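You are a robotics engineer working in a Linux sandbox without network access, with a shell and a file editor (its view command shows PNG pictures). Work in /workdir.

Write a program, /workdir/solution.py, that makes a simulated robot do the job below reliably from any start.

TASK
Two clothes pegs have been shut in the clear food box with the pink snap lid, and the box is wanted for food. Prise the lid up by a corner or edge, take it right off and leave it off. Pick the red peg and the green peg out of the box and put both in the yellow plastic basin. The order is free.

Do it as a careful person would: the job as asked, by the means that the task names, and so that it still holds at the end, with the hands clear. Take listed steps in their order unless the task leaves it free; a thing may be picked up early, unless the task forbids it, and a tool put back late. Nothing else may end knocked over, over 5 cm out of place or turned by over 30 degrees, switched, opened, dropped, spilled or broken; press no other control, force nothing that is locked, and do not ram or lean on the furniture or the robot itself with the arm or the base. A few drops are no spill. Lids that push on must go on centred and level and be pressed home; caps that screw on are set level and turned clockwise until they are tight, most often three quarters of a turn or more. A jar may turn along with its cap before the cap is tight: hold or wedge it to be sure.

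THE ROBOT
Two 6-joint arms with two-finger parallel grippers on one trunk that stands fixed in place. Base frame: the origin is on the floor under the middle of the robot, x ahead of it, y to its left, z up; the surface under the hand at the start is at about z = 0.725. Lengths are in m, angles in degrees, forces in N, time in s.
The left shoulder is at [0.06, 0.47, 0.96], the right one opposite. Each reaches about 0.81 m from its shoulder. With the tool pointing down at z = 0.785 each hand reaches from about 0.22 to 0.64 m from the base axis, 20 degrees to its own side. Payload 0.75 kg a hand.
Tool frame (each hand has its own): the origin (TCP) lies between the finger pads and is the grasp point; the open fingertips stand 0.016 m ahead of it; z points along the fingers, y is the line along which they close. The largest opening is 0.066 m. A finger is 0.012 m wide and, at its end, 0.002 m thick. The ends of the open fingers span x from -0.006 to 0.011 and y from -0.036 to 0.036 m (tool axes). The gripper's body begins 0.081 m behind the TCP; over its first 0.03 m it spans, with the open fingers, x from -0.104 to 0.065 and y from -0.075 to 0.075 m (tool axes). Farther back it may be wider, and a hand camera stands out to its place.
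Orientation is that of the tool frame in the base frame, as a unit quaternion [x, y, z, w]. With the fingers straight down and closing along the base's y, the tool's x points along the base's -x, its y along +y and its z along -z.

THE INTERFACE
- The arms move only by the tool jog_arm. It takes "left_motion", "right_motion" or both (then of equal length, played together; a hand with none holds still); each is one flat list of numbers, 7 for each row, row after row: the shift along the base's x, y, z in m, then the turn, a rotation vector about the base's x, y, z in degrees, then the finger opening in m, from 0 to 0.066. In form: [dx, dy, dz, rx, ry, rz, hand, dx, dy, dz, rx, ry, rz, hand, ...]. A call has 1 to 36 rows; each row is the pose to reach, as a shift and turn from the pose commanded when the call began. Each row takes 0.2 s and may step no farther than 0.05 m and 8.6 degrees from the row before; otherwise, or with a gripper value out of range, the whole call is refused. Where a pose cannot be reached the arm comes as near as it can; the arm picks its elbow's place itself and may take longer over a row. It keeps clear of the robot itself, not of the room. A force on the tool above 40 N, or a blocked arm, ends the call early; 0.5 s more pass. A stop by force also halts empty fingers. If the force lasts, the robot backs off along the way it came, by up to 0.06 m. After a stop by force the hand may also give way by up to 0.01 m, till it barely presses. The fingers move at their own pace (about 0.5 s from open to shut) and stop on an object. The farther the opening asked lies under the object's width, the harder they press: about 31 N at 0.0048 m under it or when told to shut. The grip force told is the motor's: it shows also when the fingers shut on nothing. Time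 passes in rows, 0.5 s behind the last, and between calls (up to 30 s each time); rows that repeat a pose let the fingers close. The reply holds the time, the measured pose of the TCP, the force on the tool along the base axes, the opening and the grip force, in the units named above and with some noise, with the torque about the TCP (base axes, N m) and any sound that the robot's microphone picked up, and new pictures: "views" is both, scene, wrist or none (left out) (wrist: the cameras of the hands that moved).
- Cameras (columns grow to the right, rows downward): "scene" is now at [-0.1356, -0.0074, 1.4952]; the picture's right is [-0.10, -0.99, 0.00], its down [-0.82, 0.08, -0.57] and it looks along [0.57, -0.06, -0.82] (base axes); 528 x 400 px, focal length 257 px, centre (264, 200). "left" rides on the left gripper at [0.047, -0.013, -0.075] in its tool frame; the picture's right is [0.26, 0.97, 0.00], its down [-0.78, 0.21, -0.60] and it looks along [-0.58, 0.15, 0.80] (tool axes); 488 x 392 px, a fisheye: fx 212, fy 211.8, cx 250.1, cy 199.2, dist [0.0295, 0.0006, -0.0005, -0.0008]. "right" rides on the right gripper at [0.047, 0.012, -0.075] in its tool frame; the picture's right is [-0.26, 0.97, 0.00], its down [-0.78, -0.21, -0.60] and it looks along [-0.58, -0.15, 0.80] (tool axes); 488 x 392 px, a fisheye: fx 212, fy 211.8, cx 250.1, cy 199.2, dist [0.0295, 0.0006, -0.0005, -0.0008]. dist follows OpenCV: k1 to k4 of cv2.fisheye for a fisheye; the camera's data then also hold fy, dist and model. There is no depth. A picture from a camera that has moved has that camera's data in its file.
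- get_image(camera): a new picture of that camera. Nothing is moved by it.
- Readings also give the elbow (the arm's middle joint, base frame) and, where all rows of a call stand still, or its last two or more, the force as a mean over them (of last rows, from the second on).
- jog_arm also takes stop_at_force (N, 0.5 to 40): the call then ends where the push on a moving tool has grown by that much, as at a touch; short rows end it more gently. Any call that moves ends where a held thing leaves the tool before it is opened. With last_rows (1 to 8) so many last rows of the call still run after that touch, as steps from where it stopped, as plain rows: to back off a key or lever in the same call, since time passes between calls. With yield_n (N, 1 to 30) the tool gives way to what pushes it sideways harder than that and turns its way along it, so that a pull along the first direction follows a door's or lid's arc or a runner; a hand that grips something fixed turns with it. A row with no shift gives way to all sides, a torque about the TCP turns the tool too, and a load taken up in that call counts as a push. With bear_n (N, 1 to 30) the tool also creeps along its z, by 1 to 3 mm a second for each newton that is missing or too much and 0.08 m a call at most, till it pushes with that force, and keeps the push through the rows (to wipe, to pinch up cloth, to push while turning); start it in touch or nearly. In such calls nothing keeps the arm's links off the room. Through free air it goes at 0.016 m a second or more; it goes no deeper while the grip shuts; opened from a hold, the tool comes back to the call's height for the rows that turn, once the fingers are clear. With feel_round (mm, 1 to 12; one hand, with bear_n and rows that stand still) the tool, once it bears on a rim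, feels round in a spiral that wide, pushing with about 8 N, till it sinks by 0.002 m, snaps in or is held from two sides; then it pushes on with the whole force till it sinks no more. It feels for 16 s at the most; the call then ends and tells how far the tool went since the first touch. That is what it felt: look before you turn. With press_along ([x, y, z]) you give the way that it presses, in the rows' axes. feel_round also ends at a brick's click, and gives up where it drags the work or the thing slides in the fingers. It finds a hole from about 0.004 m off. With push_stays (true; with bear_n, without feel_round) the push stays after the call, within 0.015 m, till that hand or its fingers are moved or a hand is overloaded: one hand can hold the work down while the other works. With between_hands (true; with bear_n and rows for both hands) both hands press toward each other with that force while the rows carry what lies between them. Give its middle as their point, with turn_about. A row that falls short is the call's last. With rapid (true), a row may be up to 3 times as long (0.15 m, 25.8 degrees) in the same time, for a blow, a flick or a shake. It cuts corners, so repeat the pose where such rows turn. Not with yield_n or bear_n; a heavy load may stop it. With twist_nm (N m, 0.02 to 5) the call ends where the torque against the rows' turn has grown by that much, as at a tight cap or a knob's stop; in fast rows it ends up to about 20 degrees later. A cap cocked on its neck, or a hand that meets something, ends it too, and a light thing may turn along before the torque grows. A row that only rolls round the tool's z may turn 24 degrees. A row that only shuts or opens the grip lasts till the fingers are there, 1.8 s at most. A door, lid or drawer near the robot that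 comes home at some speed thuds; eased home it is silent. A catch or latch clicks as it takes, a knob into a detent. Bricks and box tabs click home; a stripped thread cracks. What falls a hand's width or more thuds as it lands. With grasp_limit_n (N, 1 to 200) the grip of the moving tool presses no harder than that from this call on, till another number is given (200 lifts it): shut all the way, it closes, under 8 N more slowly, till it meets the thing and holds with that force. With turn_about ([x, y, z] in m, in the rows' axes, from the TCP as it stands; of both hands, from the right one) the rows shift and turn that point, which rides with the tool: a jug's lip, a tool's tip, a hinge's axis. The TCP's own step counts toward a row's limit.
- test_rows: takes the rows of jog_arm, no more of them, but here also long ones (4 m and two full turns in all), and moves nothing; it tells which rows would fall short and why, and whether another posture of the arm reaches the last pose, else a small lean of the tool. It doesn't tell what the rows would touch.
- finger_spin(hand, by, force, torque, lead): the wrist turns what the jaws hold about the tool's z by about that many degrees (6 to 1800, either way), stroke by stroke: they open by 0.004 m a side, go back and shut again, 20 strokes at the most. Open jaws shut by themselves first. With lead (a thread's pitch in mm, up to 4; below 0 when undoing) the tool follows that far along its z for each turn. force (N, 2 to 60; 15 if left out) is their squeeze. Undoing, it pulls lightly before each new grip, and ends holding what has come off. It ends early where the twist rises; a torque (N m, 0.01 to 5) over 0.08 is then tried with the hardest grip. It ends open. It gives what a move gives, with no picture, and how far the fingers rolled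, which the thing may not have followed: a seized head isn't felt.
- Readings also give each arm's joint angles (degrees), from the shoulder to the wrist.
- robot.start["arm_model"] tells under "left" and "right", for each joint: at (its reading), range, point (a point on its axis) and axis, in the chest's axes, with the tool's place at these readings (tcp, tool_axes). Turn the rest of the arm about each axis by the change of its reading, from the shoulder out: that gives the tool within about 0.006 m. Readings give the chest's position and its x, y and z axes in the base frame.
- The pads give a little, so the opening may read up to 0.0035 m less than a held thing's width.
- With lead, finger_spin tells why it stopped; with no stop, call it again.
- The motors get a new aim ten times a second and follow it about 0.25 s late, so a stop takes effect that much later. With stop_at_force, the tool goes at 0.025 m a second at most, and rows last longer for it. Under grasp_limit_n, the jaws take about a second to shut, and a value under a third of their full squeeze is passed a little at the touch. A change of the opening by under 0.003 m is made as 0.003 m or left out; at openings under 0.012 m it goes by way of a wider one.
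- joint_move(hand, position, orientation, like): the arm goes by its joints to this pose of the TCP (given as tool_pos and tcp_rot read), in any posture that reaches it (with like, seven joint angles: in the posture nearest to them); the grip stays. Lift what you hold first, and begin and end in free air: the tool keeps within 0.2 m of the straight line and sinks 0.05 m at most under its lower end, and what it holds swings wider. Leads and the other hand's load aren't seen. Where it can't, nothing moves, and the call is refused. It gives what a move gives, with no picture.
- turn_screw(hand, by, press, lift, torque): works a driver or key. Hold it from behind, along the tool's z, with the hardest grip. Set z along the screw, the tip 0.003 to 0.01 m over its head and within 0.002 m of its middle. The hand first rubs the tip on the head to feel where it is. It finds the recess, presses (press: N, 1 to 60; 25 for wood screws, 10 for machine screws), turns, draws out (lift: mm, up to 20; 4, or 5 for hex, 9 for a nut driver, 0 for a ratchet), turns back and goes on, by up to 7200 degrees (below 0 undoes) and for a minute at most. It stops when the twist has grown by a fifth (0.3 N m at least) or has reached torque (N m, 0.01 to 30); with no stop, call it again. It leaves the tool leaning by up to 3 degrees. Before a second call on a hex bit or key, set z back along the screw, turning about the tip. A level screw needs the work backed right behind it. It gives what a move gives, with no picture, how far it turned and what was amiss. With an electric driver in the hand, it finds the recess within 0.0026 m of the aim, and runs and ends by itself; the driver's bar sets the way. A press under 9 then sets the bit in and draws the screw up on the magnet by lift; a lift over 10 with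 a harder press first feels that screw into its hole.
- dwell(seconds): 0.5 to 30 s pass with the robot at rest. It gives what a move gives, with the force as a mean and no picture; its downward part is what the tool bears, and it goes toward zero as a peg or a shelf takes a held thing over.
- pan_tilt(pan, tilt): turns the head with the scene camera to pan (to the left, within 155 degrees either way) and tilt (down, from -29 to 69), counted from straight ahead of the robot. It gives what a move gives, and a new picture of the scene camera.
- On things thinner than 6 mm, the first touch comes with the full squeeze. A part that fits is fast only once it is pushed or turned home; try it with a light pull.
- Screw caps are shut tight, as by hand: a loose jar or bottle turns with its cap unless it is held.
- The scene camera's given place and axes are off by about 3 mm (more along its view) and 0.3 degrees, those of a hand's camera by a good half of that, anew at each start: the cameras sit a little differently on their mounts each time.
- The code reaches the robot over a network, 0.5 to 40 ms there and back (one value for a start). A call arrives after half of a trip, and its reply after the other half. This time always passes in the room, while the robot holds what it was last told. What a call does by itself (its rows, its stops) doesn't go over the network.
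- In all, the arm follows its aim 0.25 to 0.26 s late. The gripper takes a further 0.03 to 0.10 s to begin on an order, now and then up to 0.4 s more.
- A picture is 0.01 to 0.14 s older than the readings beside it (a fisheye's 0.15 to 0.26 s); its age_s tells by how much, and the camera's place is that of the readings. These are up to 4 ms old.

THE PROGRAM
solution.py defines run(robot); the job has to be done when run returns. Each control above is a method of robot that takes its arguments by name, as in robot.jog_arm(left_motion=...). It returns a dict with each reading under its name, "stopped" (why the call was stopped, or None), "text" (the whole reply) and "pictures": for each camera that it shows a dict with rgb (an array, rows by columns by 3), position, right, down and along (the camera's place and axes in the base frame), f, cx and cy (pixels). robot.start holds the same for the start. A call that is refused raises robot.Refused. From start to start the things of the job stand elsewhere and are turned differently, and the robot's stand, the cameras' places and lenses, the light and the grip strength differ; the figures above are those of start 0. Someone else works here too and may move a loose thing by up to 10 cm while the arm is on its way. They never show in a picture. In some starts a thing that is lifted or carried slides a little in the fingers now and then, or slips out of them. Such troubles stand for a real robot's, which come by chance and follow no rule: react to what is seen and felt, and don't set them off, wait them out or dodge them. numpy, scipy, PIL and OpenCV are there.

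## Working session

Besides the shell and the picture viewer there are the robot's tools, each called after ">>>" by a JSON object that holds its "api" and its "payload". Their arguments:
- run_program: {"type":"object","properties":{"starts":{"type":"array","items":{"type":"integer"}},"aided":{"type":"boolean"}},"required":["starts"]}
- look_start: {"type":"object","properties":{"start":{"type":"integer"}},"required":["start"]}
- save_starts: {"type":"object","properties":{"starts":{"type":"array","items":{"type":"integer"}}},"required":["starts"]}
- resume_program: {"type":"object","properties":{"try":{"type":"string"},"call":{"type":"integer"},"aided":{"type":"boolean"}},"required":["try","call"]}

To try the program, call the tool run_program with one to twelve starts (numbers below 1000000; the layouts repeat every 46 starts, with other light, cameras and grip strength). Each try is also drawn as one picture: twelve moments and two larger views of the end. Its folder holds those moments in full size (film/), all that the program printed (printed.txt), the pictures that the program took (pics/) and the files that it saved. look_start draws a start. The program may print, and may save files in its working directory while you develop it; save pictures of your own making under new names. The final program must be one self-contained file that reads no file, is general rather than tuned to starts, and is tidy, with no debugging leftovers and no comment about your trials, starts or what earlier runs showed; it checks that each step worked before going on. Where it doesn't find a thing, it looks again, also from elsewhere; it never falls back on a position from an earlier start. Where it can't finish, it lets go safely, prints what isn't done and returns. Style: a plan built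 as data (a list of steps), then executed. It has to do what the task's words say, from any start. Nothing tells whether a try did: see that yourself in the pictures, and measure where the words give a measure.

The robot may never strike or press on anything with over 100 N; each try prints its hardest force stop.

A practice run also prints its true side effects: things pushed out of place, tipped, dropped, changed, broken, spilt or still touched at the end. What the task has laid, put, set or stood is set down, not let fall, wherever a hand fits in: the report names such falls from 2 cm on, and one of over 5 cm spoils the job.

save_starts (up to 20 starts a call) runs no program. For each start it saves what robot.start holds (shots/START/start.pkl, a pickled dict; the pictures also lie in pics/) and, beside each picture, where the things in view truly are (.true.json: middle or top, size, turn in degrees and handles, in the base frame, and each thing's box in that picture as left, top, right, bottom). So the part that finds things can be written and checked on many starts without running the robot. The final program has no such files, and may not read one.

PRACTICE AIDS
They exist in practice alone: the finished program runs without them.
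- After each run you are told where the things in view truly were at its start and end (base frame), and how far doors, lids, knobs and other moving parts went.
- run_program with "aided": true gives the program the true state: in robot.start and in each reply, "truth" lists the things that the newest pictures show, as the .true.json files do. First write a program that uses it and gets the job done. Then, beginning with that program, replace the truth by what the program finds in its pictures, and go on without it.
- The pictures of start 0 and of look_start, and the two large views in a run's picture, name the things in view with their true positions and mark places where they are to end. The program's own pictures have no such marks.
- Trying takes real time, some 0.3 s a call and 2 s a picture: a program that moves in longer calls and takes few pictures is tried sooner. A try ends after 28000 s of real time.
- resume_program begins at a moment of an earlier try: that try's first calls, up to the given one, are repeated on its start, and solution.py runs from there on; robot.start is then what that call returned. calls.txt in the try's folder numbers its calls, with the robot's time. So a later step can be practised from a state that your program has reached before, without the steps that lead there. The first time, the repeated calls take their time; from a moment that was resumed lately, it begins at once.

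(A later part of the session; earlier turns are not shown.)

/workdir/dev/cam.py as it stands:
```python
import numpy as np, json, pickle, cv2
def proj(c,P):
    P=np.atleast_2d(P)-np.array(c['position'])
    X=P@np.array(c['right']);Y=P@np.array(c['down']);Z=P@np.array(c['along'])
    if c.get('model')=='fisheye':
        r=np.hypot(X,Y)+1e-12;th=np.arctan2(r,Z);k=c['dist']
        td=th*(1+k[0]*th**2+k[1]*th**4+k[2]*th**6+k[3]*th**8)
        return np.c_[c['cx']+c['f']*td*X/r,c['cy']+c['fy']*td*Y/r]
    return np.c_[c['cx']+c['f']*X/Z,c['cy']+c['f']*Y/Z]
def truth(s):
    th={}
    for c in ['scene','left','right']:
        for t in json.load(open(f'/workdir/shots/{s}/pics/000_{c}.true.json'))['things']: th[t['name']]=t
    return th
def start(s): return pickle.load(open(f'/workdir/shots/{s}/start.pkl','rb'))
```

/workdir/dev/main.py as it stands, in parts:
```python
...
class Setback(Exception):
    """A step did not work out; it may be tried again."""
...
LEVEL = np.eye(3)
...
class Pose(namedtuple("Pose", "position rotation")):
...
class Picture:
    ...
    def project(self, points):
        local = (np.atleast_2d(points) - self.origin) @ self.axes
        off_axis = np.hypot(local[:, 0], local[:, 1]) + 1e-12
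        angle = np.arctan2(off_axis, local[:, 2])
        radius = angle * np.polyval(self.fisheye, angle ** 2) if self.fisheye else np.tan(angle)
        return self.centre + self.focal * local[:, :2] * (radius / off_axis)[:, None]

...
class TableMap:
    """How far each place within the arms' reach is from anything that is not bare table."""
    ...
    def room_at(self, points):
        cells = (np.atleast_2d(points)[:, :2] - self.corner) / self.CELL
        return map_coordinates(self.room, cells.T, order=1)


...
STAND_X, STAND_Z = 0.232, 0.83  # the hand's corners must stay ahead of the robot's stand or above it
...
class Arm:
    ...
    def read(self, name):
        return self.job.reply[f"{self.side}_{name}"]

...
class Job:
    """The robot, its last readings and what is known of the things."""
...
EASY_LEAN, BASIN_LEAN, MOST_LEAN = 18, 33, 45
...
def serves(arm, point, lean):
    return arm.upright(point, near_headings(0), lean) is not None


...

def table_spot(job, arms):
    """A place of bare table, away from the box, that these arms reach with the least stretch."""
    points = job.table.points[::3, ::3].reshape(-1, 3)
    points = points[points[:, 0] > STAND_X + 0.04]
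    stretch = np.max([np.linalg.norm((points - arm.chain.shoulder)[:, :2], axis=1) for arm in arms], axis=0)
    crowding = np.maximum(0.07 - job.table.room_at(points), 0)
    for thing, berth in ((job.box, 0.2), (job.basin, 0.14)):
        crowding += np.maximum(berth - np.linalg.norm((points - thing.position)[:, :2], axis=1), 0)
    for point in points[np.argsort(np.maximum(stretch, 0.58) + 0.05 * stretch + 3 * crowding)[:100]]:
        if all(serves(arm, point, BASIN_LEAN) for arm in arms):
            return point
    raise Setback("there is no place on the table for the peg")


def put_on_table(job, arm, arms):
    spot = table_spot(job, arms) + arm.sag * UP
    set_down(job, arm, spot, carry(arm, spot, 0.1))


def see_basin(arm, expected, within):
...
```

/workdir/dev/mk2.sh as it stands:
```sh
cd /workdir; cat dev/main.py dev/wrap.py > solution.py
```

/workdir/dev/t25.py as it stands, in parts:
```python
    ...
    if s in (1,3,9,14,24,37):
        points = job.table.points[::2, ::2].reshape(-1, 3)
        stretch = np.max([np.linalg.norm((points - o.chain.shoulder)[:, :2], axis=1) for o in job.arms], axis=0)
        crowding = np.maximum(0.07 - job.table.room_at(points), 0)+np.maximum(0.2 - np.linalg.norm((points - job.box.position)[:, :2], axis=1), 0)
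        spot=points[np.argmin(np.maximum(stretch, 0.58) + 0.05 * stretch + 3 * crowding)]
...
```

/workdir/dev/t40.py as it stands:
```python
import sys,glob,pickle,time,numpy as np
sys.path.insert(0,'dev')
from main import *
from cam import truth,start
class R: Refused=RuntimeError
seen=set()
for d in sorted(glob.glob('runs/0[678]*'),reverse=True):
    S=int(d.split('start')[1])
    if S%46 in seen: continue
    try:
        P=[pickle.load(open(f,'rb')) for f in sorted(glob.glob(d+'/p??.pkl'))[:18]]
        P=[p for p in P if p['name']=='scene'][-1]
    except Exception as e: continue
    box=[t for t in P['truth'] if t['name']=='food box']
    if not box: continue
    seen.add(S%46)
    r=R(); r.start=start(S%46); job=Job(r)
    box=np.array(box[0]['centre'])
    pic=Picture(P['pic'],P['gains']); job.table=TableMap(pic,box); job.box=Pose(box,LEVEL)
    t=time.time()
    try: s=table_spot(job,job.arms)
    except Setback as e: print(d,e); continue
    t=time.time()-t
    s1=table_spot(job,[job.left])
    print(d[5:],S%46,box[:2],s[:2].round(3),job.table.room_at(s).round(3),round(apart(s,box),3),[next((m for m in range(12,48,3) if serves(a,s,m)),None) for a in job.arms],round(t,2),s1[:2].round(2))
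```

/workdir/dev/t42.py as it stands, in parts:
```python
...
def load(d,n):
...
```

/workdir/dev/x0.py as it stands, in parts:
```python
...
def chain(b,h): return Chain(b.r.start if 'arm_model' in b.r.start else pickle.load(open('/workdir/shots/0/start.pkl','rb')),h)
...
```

```bash
cd /workdir; sed -i "s/    box=np.array(box\[0\]\['centre'\])/    box=np.array(box[0]['centre']); bs=[t for t in truth(S%46) if t['name']=='plastic basin'] if False else [t for t in P['truth'] if t['name']=='plastic basin']; job.basin=Pose(np.array(bs[0]['centre']),LEVEL)/; s/round(apart(s,box),3),/round(apart(s,box),3),round(apart(s,job.basin.position),3),/" dev/t40.py; python3 dev/t40.py 2>&1 | sort -k2 -n | cut -c1-120
```

```text
083_start184 0 [0.45  0.021] [ 0.285 -0.085] [0.] 0.196 0.163 [15, 12] 0.02 [0.39 0.47]
083_start185 1 [0.404 0.078] [ 0.3 -0.1] [0.07] 0.206 0.165 [21, 12] 0.01 [0.3  0.47]
083_start232 2 [0.397 0.103] [ 0.285 -0.055] [0.042] 0.194 0.122 [12, 12] 0.0 [0.32 0.56]
083_start187 3 [0.487 0.032] [ 0.3   -0.055] [0.065] 0.206 0.286 [12, 12] 0.0 [0.33 0.47]
083_start188 4 [0.394 0.073] [ 0.315 -0.13 ] [0.074] 0.218 0.272 [27, 12] 0.01 [0.35 0.49]
083_start189 5 [0.527 0.148] [0.3   0.005] [0.075] 0.268 0.215 [12, 12] 0.0 [0.3 0.5]
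083_start190 6 [0.447 0.169] [ 0.375 -0.025] [0.08] 0.207 0.241 [15, 12] 0.0 [0.41 0.61]
083_start191 7 [0.396 0.151] [ 0.3   -0.025] [0.02] 0.2 0.139 [12, 12] 0.16 [0.39 0.56]
080_start146 8 [0.391 0.293] [ 0.3  -0.07] [0.07] 0.374 0.154 [12, 12] 0.0 [0.3  0.49]
084_start239 9 [0.452 0.092] [ 0.345 -0.1  ] [0.063] 0.22 0.261 [24, 12] 0.01 [0.38 0.5 ]
075_start148 10 [0.526 0.088] [ 0.36  -0.025] [0.07] 0.201 0.179 [12, 12] 0.0 [0.39 0.5 ]
075_start149 11 [0.406 0.234] [0.315 0.005] [0.07] 0.246 0.194 [12, 12] 0.0 [0.35 0.65]
084_start242 12 [0.411 0.232] [0.285 0.08 ] [0.045] 0.197 0.139 [12, 15] 0.03 [0.33 0.67]
083_start197 13 [0.418 0.045] [ 0.3  -0.13] [0.067] 0.211 0.254 [27, 12] 0.01 [0.3  0.47]
075_start152 14 [0.514 0.096] [ 0.36 -0.04] [0.071] 0.205 0.257 [15, 12] 0.0 [0.33 0.53]
082_start153 15 [0.446 0.126] [ 0.36  -0.055] [0.072] 0.2 0.228 [18, 12] 0.01 [0.39 0.58]
082_start154 16 [0.398 0.13 ] [ 0.315 -0.055] [0.075] 0.203 0.209 [12, 12] 0.0 [0.33 0.56]
082_start155 17 [0.537 0.143] [0.36  0.005] [0.07] 0.224 0.163 [12, 12] 0.0 [0.36 0.58]
088_start202 18 [0.554 0.08 ] [0.36  0.005] [0.072] 0.208 0.258 [12, 12] 0.0 [0.39 0.47]
083_start203 19 [0.403 0.231] [0.315 0.005] [0.075] 0.243 0.219 [12, 12] 0.0 [0.35 0.64]
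082_start158 20 [0.502 0.089] [ 0.36  -0.055] [0.067] 0.202 0.234 [18, 12] 0.01 [0.38 0.55]
082_start159 21 [0.509 0.144] [0.3   0.005] [0.07] 0.251 0.255 [12, 12] 0.0 [0.3  0.49]
082_start160 22 [0.475 0.084] [ 0.315 -0.04 ] [0.076] 0.202 0.311 [12, 12] 0.0 [0.3  0.53]
088_start207 23 [0.582 0.094] [0.36  0.005] [0.07] 0.239 0.338 [12, 12] 0.0 [0.35 0.53]
084_start254 24 [0.405 0.144] [ 0.3  -0.04] [0.074] 0.212 0.173 [12, 12] 0.0 [0.3  0.58]
084_start255 25 [0.397 0.014] [ 0.285 -0.16 ] [0.05] 0.207 0.275 [33, 12] 0.07 [0.35 0.47]
087_start256 26 [0.452 0.058] [ 0.345 -0.115] [0.063] 0.203 0.274 [27, 12] 0.01 [0.38 0.49]
084_start257 27 [0.398 0.172] [ 0.315 -0.01 ] [0.06] 0.2 0.146 [12, 12] 0.0 [0.48 0.55]
088_start212 28 [0.458 0.233] [0.345 0.035] [0.055] 0.228 0.143 [12, 12] 0.0 [0.29 0.74]
084_start259 29 [0.499 0.081] [ 0.36 -0.07] [0.065] 0.205 0.201 [21, 12] 0.01 [0.41 0.49]
086_start260 30 [0.395 0.108] [ 0.285 -0.07 ] [0.04] 0.209 0.14 [12, 12] 0.0 [0.35 0.49]
088_start215 31 [0.459 0.212] [0.36  0.005] [0.075] 0.229 0.161 [12, 12] 0.0 [0.29 0.74]
088_start216 32 [0.401 0.215] [0.3  0.02] [0.06] 0.22 0.142 [12, 12] 0.0 [0.47 0.58]
088_start217 33 [0.473 0.097] [ 0.315 -0.04 ] [0.071] 0.209 0.328 [12, 12] 0.0 [0.35 0.49]
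080_start264 34 [0.367 0.33 ] [ 0.3  -0.07] [0.07] 0.406 0.154 [15, 12] 0.0 [0.33 0.76]
088_start219 35 [0.49  0.096] [0.285 0.005] [0.07] 0.224 0.27 [12, 12] 0.0 [0.29 0.47]
080_start266 36 [0.395 0.33 ] [0.315 0.005] [0.079] 0.335 0.169 [12, 12] 0.0 [0.3  0.77]
088_start221 37 [0.463 0.091] [ 0.285 -0.025] [0.065] 0.212 0.161 [12, 12] 0.0 [0.3  0.47]
082_start176 38 [0.405 0.25 ] [0.315 0.005] [0.08] 0.261 0.216 [12, 12] 0.0 [0.32 0.73]
088_start223 39 [0.439 0.136] [ 0.315 -0.04 ] [0.075] 0.215 0.182 [12, 12] 0.0 [0.3  0.52]
084_start270 40 [0.462 0.048] [ 0.285 -0.055] [0.055] 0.205 0.178 [12, 12] 0.0 [0.33 0.47]
088_start225 41 [0.486 0.104] [ 0.3  -0.01] [0.075] 0.218 0.27 [12, 12] 0.0 [0.3  0.47]
088_start226 42 [0.455 0.157] [ 0.345 -0.01 ] [0.055] 0.2 0.124 [12, 12] 0.0 [0.3  0.71]
088_start227 43 [0.508 0.048] [ 0.315 -0.01 ] [0.075] 0.202 0.419 [12, 12] 0.0 [0.33 0.47]
084_start274 44 [0.387 0.043] [ 0.315 -0.145] [0.03] 0.201 0.219 [33, 12] 0.46 [0.36 0.53]
080_start183 45 [0.449 0.232] [0.525 0.005] [0.047] 0.239 0.164 [30, 33] 0.36 [0.39 0.65]
```

```bash
cd /workdir; cat > dev/t48.py <<'E'
import sys,glob,pickle,time,numpy as np
sys.path.insert(0,'dev')
from main import *
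from cam import truth,start
class R: Refused=RuntimeError
ims=[]
for d in sys.argv[1:]:
    d='runs/'+d; S=int(d.split('start')[1])
    P=[pickle.load(open(f,'rb')) for f in sorted(glob.glob(d+'/p??.pkl'))[:18]]
    P=[p for p in P if p['name']=='scene'][-1]
    T={t['name']:np.array(t['centre']) for t in P['truth']}
    r=R(); r.start=start(S%46); job=Job(r)
    pic=Picture(P['pic'],P['gains']); job.table=TableMap(pic,T['food box']); job.box=Pose(T['food box'],LEVEL); job.basin=Pose(T['plastic basin'],LEVEL)
    s=table_spot(job,job.arms)
    im=cv2.resize(P['pic']['rgb'],None,fx=2.5,fy=2.5,interpolation=cv2.INTER_CUBIC)[...,::-1].copy()
    pts=job.table.points[::3,::3].reshape(-1,3); room=job.table.room_at(pts)
    for p,rm in zip(pic.project(pts),room):
        if rm>0: cv2.circle(im,tuple(((p+0.5)*2.5).astype(int)),1,(0,200,0) if rm>0.04 else (255,0,0),-1)
    cv2.circle(im,tuple(((pic.project(s)[0]+0.5)*2.5).astype(int)),6,(0,0,255),2)
    ims.append(im[350:900,400:1100])
cv2.imwrite('/tmp/a.png',np.vstack([np.hstack(ims[k:k+2]) for k in range(0,len(ims),2)]))
E
python3 dev/t48.py 083_start184 083_start191 084_start274 080_start183
```

```text
(no output)
```

View /tmp/a.png

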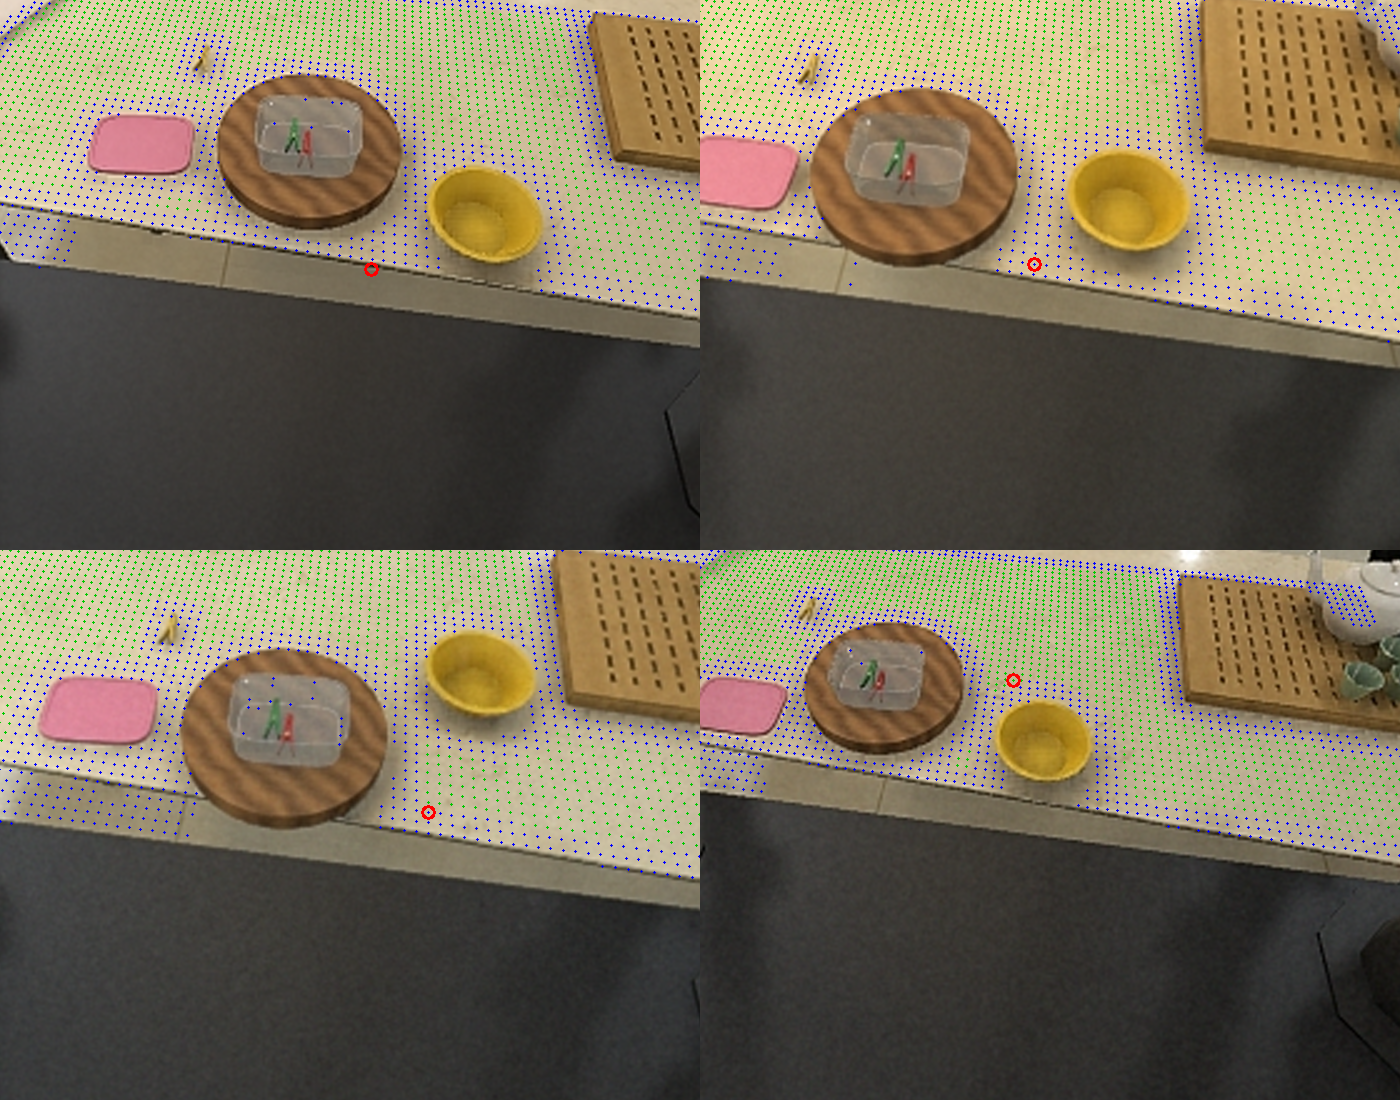

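```bash
cd /workdir; python3 - <<'E'
s=open('/workdir/dev/main.py').read()
def rep(a,b,n=1):
    global s
    assert s.count(a)==n,(a,s.count(a))
    s=s.replace(a,b)
rep("""    points = job.table.points[::3, ::3].reshape(-1, 3)
    points = points[points[:, 0] > STAND_X + 0.04]
""","""    points = job.table.points[::2, ::2].reshape(-1, 3)
    points = points[(points[:, 0] > STAND_X + 0.04) & (job.table.room_at(points) > 0.027)]
""")
rep("((job.box, 0.2), (job.basin, 0.14))","((job.box, 0.2), (job.basin, 0.13))")
rep("3 * crowding)[:100]]","3 * crowding)[:300]]")
open('/workdir/dev/main.py','w').write(s)
E
python3 dev/t40.py 2>&1 | sort -k2 -n | cut -c1-120 | awk '{print}' | grep -v -E "\[0\.0[678][0-9]*\]"; python3 dev/t48.py 083_start184 083_start191 084_start274 080_start183 083_start232 086_start260
```

```text
083_start184 0 [0.45  0.021] [ 0.32 -0.11] [0.029] 0.185 0.126 [24, 12] 0.06 [0.39 0.47]
083_start232 2 [0.397 0.103] [ 0.28 -0.05] [0.045] 0.193 0.129 [12, 12] 0.01 [0.31 0.56]
083_start191 7 [0.396 0.151] [ 0.32 -0.03] [0.04] 0.196 0.123 [12, 12] 0.01 [0.38 0.56]
084_start242 12 [0.411 0.232] [0.29 0.07] [0.05] 0.202 0.128 [12, 15] 0.01 [0.33 0.66]
084_start255 25 [0.397 0.014] [ 0.29 -0.15] [0.053] 0.196 0.274 [30, 12] 0.16 [0.34 0.47]
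086_start260 30 [0.395 0.108] [ 0.29 -0.07] [0.042] 0.207 0.137 [15, 12] 0.01 [0.34 0.49]
088_start226 42 [0.455 0.157] [ 0.34 -0.01] [0.05] 0.203 0.126 [12, 12] 0.01 [0.3  0.71]
084_start274 44 [0.387 0.043] [ 0.33 -0.14] [0.045] 0.192 0.207 [33, 12] 0.78 [0.36 0.53]
080_start183 45 [0.449 0.232] [0.34 0.07] [0.05] 0.195 0.124 [12, 18] 0.16 [0.39 0.64]
```

View /tmp/a.png

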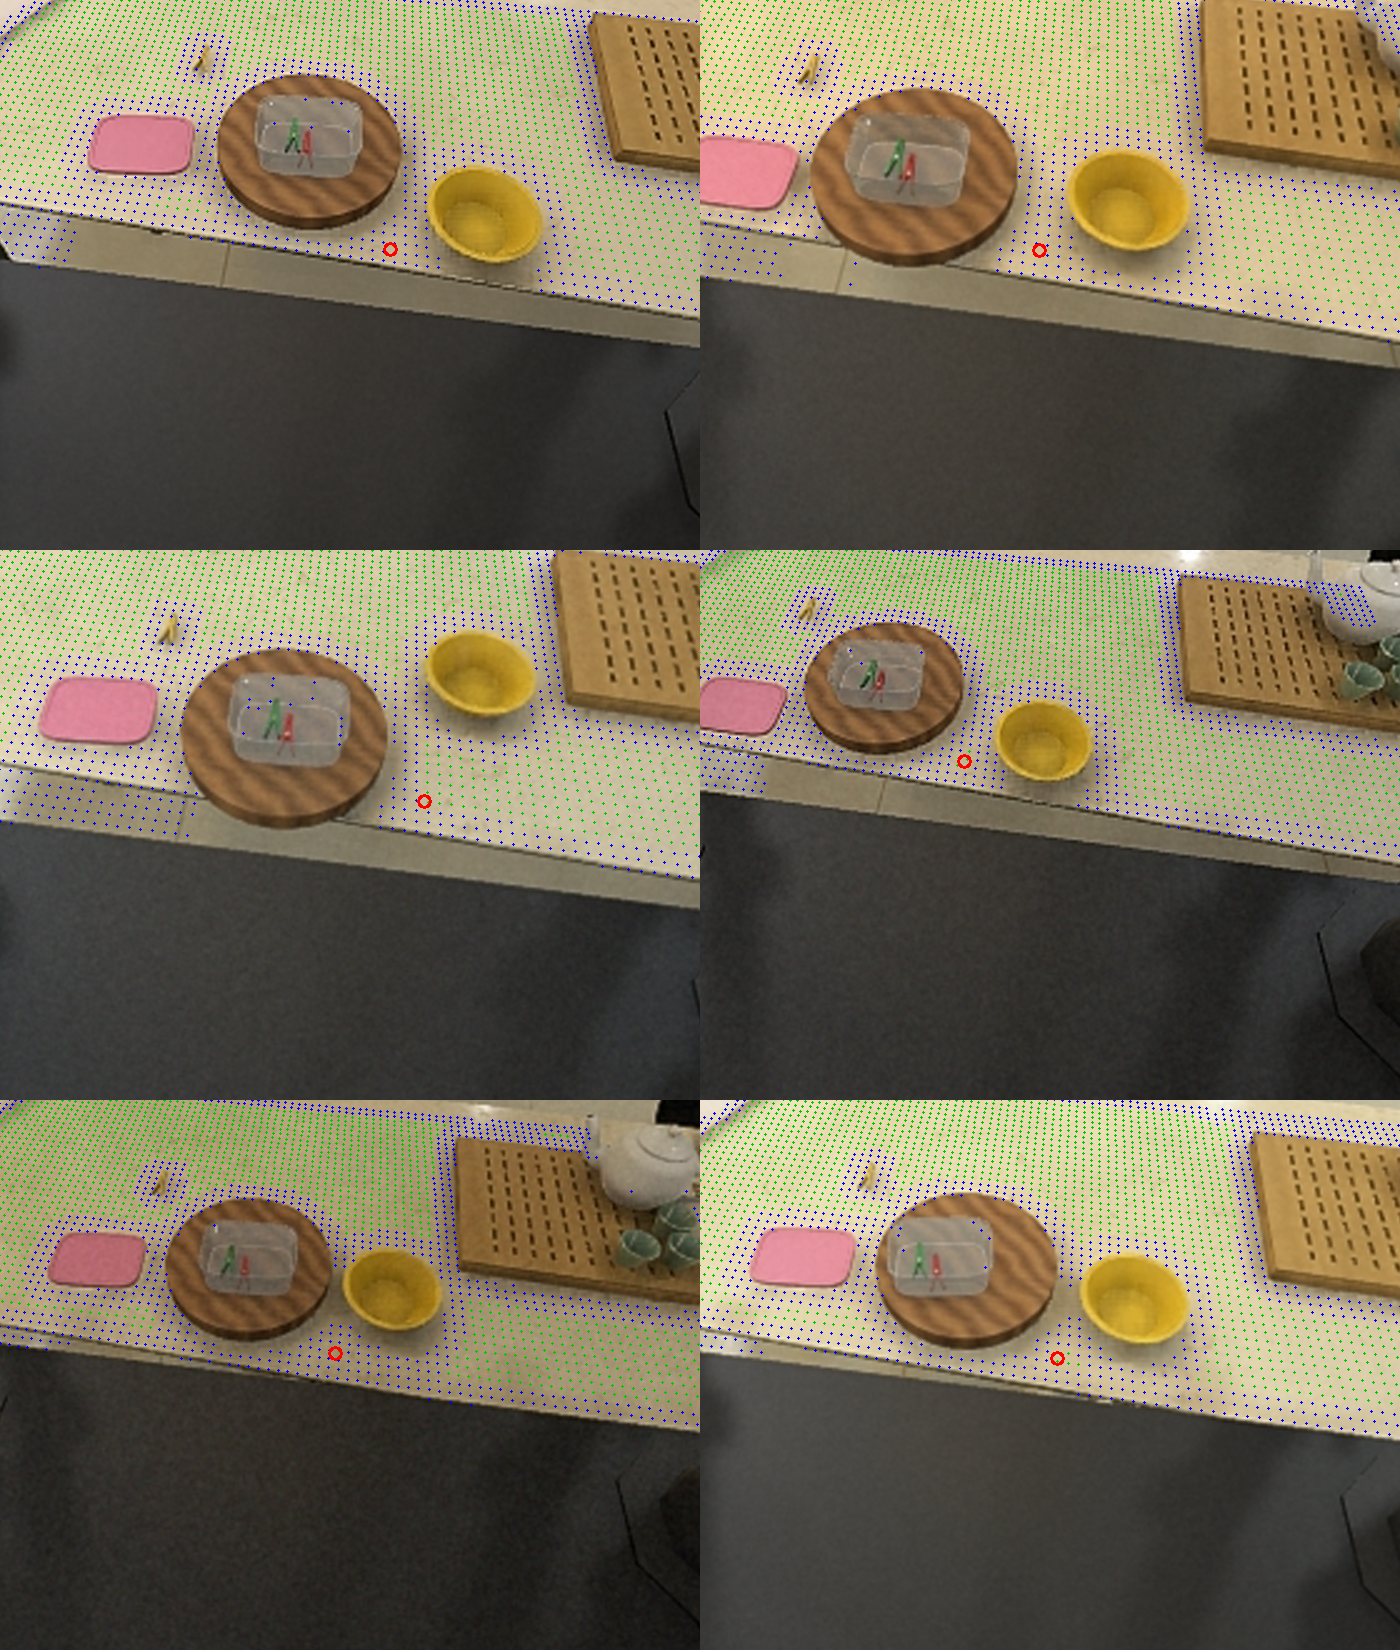

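```bash
cd /workdir; python3 - <<'E'
s=open('/workdir/dev/main.py').read()
def rep(a,b,n=1):
    global s
    assert s.count(a)==n,(a,s.count(a))
    s=s.replace(a,b)
rep("(job.table.room_at(points) > 0.027)]","(job.table.room_at(points) > 0.018)]")
rep("    crowding = np.maximum(0.07 - job.table.room_at(points), 0)\n","    crowding = 2 * np.maximum(0.07 - job.table.room_at(points), 0)\n")
open('/workdir/dev/main.py','w').write(s)
E
python3 dev/t40.py 2>&1 | sort -k2 -n | cut -c1-120 | awk '{print}' | grep -v -E "\[0\.0[678][0-9]*\]"; sh dev/mk2.sh
```

```text
runs/083_start184 there is no place on the table for the peg
083_start232 2 [0.397 0.103] [ 0.28 -0.05] [0.045] 0.193 0.129 [12, 12] 0.06 [0.31 0.56]
083_start191 7 [0.396 0.151] [ 0.32 -0.03] [0.04] 0.196 0.123 [12, 12] 0.97 [0.38 0.56]
084_start255 25 [0.397 0.014] [ 0.29 -0.15] [0.053] 0.196 0.274 [30, 12] 0.43 [0.34 0.47]
086_start260 30 [0.395 0.108] [ 0.29 -0.08] [0.045] 0.215 0.129 [15, 12] 0.0 [0.34 0.49]
088_start226 42 [0.455 0.157] [ 0.34 -0.01] [0.05] 0.203 0.126 [12, 12] 0.0 [0.3  0.71]
084_start274 44 [0.387 0.043] [ 0.33 -0.14] [0.045] 0.192 0.207 [33, 12] 1.95 [0.36 0.53]
080_start183 45 [0.449 0.232] [0.34 0.07] [0.05] 0.195 0.124 [12, 18] 1.15 [0.39 0.64]
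```

```bash
cd /workdir; python3 - <<'E'
s=open('/workdir/dev/main.py').read()
a=s.index("def table_spot"); b=s.index("def put_on_table")
s=s[:a]+'''def table_spot(job, arms):
    """A place of bare table, away from the box and the basin, that these arms reach with the least stretch."""
    points = job.table.points[::2, ::2].reshape(-1, 3)

    def distances(place):
        return np.linalg.norm((points - place)[:, :2], axis=1)

    room = job.table.room_at(points)
    stretch = np.max([distances(arm.chain.shoulder) for arm in arms], axis=0)
    lacks = [2 * (0.07 - room), 0.2 - distances(job.box.position), 0.13 - distances(job.basin.position)]
    order = np.argsort(np.maximum(stretch, 0.58) + 0.05 * stretch + 3 * np.maximum(lacks, 0).sum(axis=0))
    possible = (points[:, 0] > STAND_X + 0.04) & (room > 0.018) & (stretch < 0.68)
    for point in points[order[possible[order]]]:
        if all(serves(arm, point, BASIN_LEAN) for arm in arms):
            return point
    raise Setback("there is no place on the table for the peg")


'''+s[b:]
open('/workdir/dev/main.py','w').write(s)
E
python3 dev/t40.py 2>&1 | sort -k2 -n | cut -c1-120 ; sh dev/mk2.sh
```

```text
083_start184 0 [0.45  0.021] [ 0.33 -0.12] [0.039] 0.185 0.113 [27, 12] 0.01 [0.39 0.47]
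083_start185 1 [0.404 0.078] [ 0.3  -0.09] [0.071] 0.198 0.171 [18, 12] 0.01 [0.3  0.47]
083_start232 2 [0.397 0.103] [ 0.28 -0.05] [0.045] 0.193 0.129 [12, 12] 0.01 [0.31 0.56]
083_start187 3 [0.487 0.032] [ 0.31 -0.07] [0.071] 0.204 0.269 [15, 12] 0.01 [0.33 0.47]
083_start188 4 [0.394 0.073] [ 0.31 -0.13] [0.07] 0.22 0.277 [27, 12] 0.01 [0.34 0.49]
083_start189 5 [0.527 0.148] [0.3 0. ] [0.075] 0.271 0.212 [12, 12] 0.01 [0.3 0.5]
083_start190 6 [0.447 0.169] [ 0.37 -0.02] [0.075] 0.204 0.247 [12, 12] 0.01 [0.4 0.6]
083_start191 7 [0.396 0.151] [ 0.32 -0.03] [0.04] 0.196 0.123 [12, 12] 0.07 [0.38 0.56]
080_start146 8 [0.391 0.293] [ 0.3  -0.07] [0.07] 0.374 0.154 [12, 12] 0.01 [0.3  0.48]
084_start239 9 [0.452 0.092] [ 0.35 -0.11] [0.07] 0.226 0.252 [27, 12] 0.01 [0.38 0.49]
075_start148 10 [0.526 0.088] [ 0.36 -0.03] [0.07] 0.204 0.175 [12, 12] 0.01 [0.38 0.49]
075_start149 11 [0.406 0.234] [0.32 0.  ] [0.075] 0.249 0.187 [12, 12] 0.01 [0.34 0.65]
084_start242 12 [0.411 0.232] [0.53 0.  ] [0.068] 0.261 0.183 [33, 33] 0.07 [0.33 0.66]
083_start197 13 [0.418 0.045] [ 0.3  -0.14] [0.07] 0.219 0.25 [27, 12] 0.01 [0.3  0.47]
075_start152 14 [0.514 0.096] [ 0.36 -0.04] [0.071] 0.205 0.257 [15, 12] 0.01 [0.33 0.53]
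082_start153 15 [0.446 0.126] [ 0.35 -0.06] [0.07] 0.209 0.236 [18, 12] 0.01 [0.38 0.56]
082_start154 16 [0.398 0.13 ] [ 0.31 -0.05] [0.07] 0.2 0.215 [12, 12] 0.01 [0.33 0.56]
082_start155 17 [0.537 0.143] [0.36 0.  ] [0.07] 0.228 0.16 [12, 12] 0.01 [0.36 0.58]
088_start202 18 [0.554 0.08 ] [0.36 0.  ] [0.073] 0.21 0.254 [12, 12] 0.01 [0.38 0.47]
083_start203 19 [0.403 0.231] [0.31 0.  ] [0.07] 0.249 0.22 [12, 12] 0.01 [0.34 0.64]
082_start158 20 [0.502 0.089] [ 0.36 -0.06] [0.07] 0.206 0.232 [18, 12] 0.01 [0.37 0.55]
082_start159 21 [0.509 0.144] [0.3 0. ] [0.07] 0.254 0.253 [12, 12] 0.01 [0.3  0.48]
082_start160 22 [0.475 0.084] [ 0.31 -0.03] [0.075] 0.201 0.32 [12, 12] 0.01 [0.3  0.52]
088_start207 23 [0.582 0.094] [0.36 0.  ] [0.07] 0.241 0.336 [12, 12] 0.01 [0.34 0.53]
084_start254 24 [0.405 0.144] [ 0.3  -0.04] [0.074] 0.212 0.173 [12, 12] 0.01 [0.3  0.57]
084_start255 25 [0.397 0.014] [ 0.29 -0.15] [0.053] 0.196 0.274 [30, 12] 0.03 [0.34 0.47]
087_start256 26 [0.452 0.058] [ 0.35 -0.12] [0.07] 0.205 0.268 [30, 12] 0.01 [0.38 0.49]
084_start257 27 [0.398 0.172] [ 0.31 -0.02] [0.07] 0.211 0.142 [12, 12] 0.01 [0.48 0.55]
088_start212 28 [0.458 0.233] [0.36 0.03] [0.063] 0.225 0.128 [12, 12] 0.01 [0.28 0.74]
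084_start259 29 [0.499 0.081] [ 0.37 -0.07] [0.071] 0.199 0.199 [21, 12] 0.01 [0.4  0.48]
086_start260 30 [0.395 0.108] [ 0.29 -0.08] [0.045] 0.215 0.129 [15, 12] 0.01 [0.34 0.49]
088_start215 31 [0.459 0.212] [0.36 0.  ] [0.075] 0.234 0.157 [12, 12] 0.01 [0.28 0.74]
088_start216 32 [0.401 0.215] [0.31 0.02] [0.063] 0.215 0.135 [12, 12] 0.01 [0.46 0.58]
088_start217 33 [0.473 0.097] [ 0.31 -0.05] [0.07] 0.219 0.329 [12, 12] 0.01 [0.34 0.48]
080_start264 34 [0.367 0.33 ] [ 0.3  -0.07] [0.07] 0.406 0.154 [15, 12] 0.01 [0.33 0.76]
088_start219 35 [0.49  0.096] [0.29 0.  ] [0.075] 0.222 0.263 [12, 12] 0.01 [0.29 0.47]
080_start266 36 [0.395 0.33 ] [0.31 0.  ] [0.075] 0.341 0.174 [12, 12] 0.01 [0.28 0.78]
088_start221 37 [0.463 0.091] [ 0.29 -0.03] [0.067] 0.211 0.154 [12, 12] 0.01 [0.29 0.47]
082_start176 38 [0.405 0.25 ] [0.31 0.  ] [0.075] 0.267 0.221 [12, 12] 0.01 [0.29 0.74]
088_start223 39 [0.439 0.136] [ 0.31 -0.03] [0.07] 0.21 0.192 [12, 12] 0.01 [0.3  0.52]
084_start270 40 [0.462 0.048] [ 0.3  -0.08] [0.064] 0.206 0.149 [18, 12] 0.01 [0.33 0.47]
088_start225 41 [0.486 0.104] [0.3 0. ] [0.072] 0.213 0.277 [12, 12] 0.01 [0.3  0.47]
088_start226 42 [0.455 0.157] [ 0.34 -0.01] [0.05] 0.203 0.126 [12, 12] 0.01 [0.3  0.71]
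088_start227 43 [0.508 0.048] [0.31 0.  ] [0.07] 0.204 0.429 [12, 12] 0.01 [0.33 0.47]
084_start274 44 [0.387 0.043] [ 0.33 -0.14] [0.045] 0.192 0.207 [33, 12] 0.03 [0.36 0.53]
080_start183 45 [0.449 0.232] [0.34 0.07] [0.05] 0.195 0.124 [12, 18] 0.1 [0.39 0.64]
```

```bash
cd /workdir; sed -i 's/lacks = \[2 \* (0.07 - room)/lacks = [1.5 * (0.07 - room)/' dev/main.py; python3 dev/t40.py 2>&1 | sort -k2 -n | cut -c1-120 | grep -v -E "\[0\.0[78][0-9]*\]"; sh dev/mk2.sh
```

```text
083_start184 0 [0.45  0.021] [ 0.32 -0.11] [0.029] 0.185 0.126 [24, 12] 0.01 [0.39 0.47]
083_start232 2 [0.397 0.103] [ 0.28 -0.05] [0.045] 0.193 0.129 [12, 12] 0.01 [0.31 0.56]
083_start191 7 [0.396 0.151] [ 0.32 -0.03] [0.04] 0.196 0.123 [12, 12] 0.02 [0.38 0.56]
084_start242 12 [0.411 0.232] [0.53 0.  ] [0.068] 0.261 0.183 [33, 33] 0.06 [0.33 0.66]
082_start153 15 [0.446 0.126] [ 0.35 -0.05] [0.068] 0.2 0.24 [15, 12] 0.01 [0.38 0.56]
084_start255 25 [0.397 0.014] [ 0.29 -0.15] [0.053] 0.196 0.274 [30, 12] 0.04 [0.34 0.47]
088_start212 28 [0.458 0.233] [0.36 0.03] [0.063] 0.225 0.128 [12, 12] 0.01 [0.28 0.74]
086_start260 30 [0.395 0.108] [ 0.29 -0.07] [0.042] 0.207 0.137 [15, 12] 0.01 [0.34 0.49]
088_start216 32 [0.401 0.215] [0.31 0.02] [0.063] 0.215 0.135 [12, 12] 0.01 [0.46 0.58]
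088_start221 37 [0.463 0.091] [ 0.29 -0.03] [0.067] 0.211 0.154 [12, 12] 0.02 [0.29 0.47]
084_start270 40 [0.462 0.048] [ 0.29 -0.06] [0.06] 0.203 0.171 [12, 12] 0.01 [0.33 0.47]
088_start226 42 [0.455 0.157] [ 0.34 -0.01] [0.05] 0.203 0.126 [12, 12] 0.01 [0.3  0.71]
084_start274 44 [0.387 0.043] [ 0.33 -0.14] [0.045] 0.192 0.207 [33, 12] 0.04 [0.36 0.53]
080_start183 45 [0.449 0.232] [0.34 0.07] [0.05] 0.195 0.124 [12, 18] 0.07 [0.39 0.64]
```

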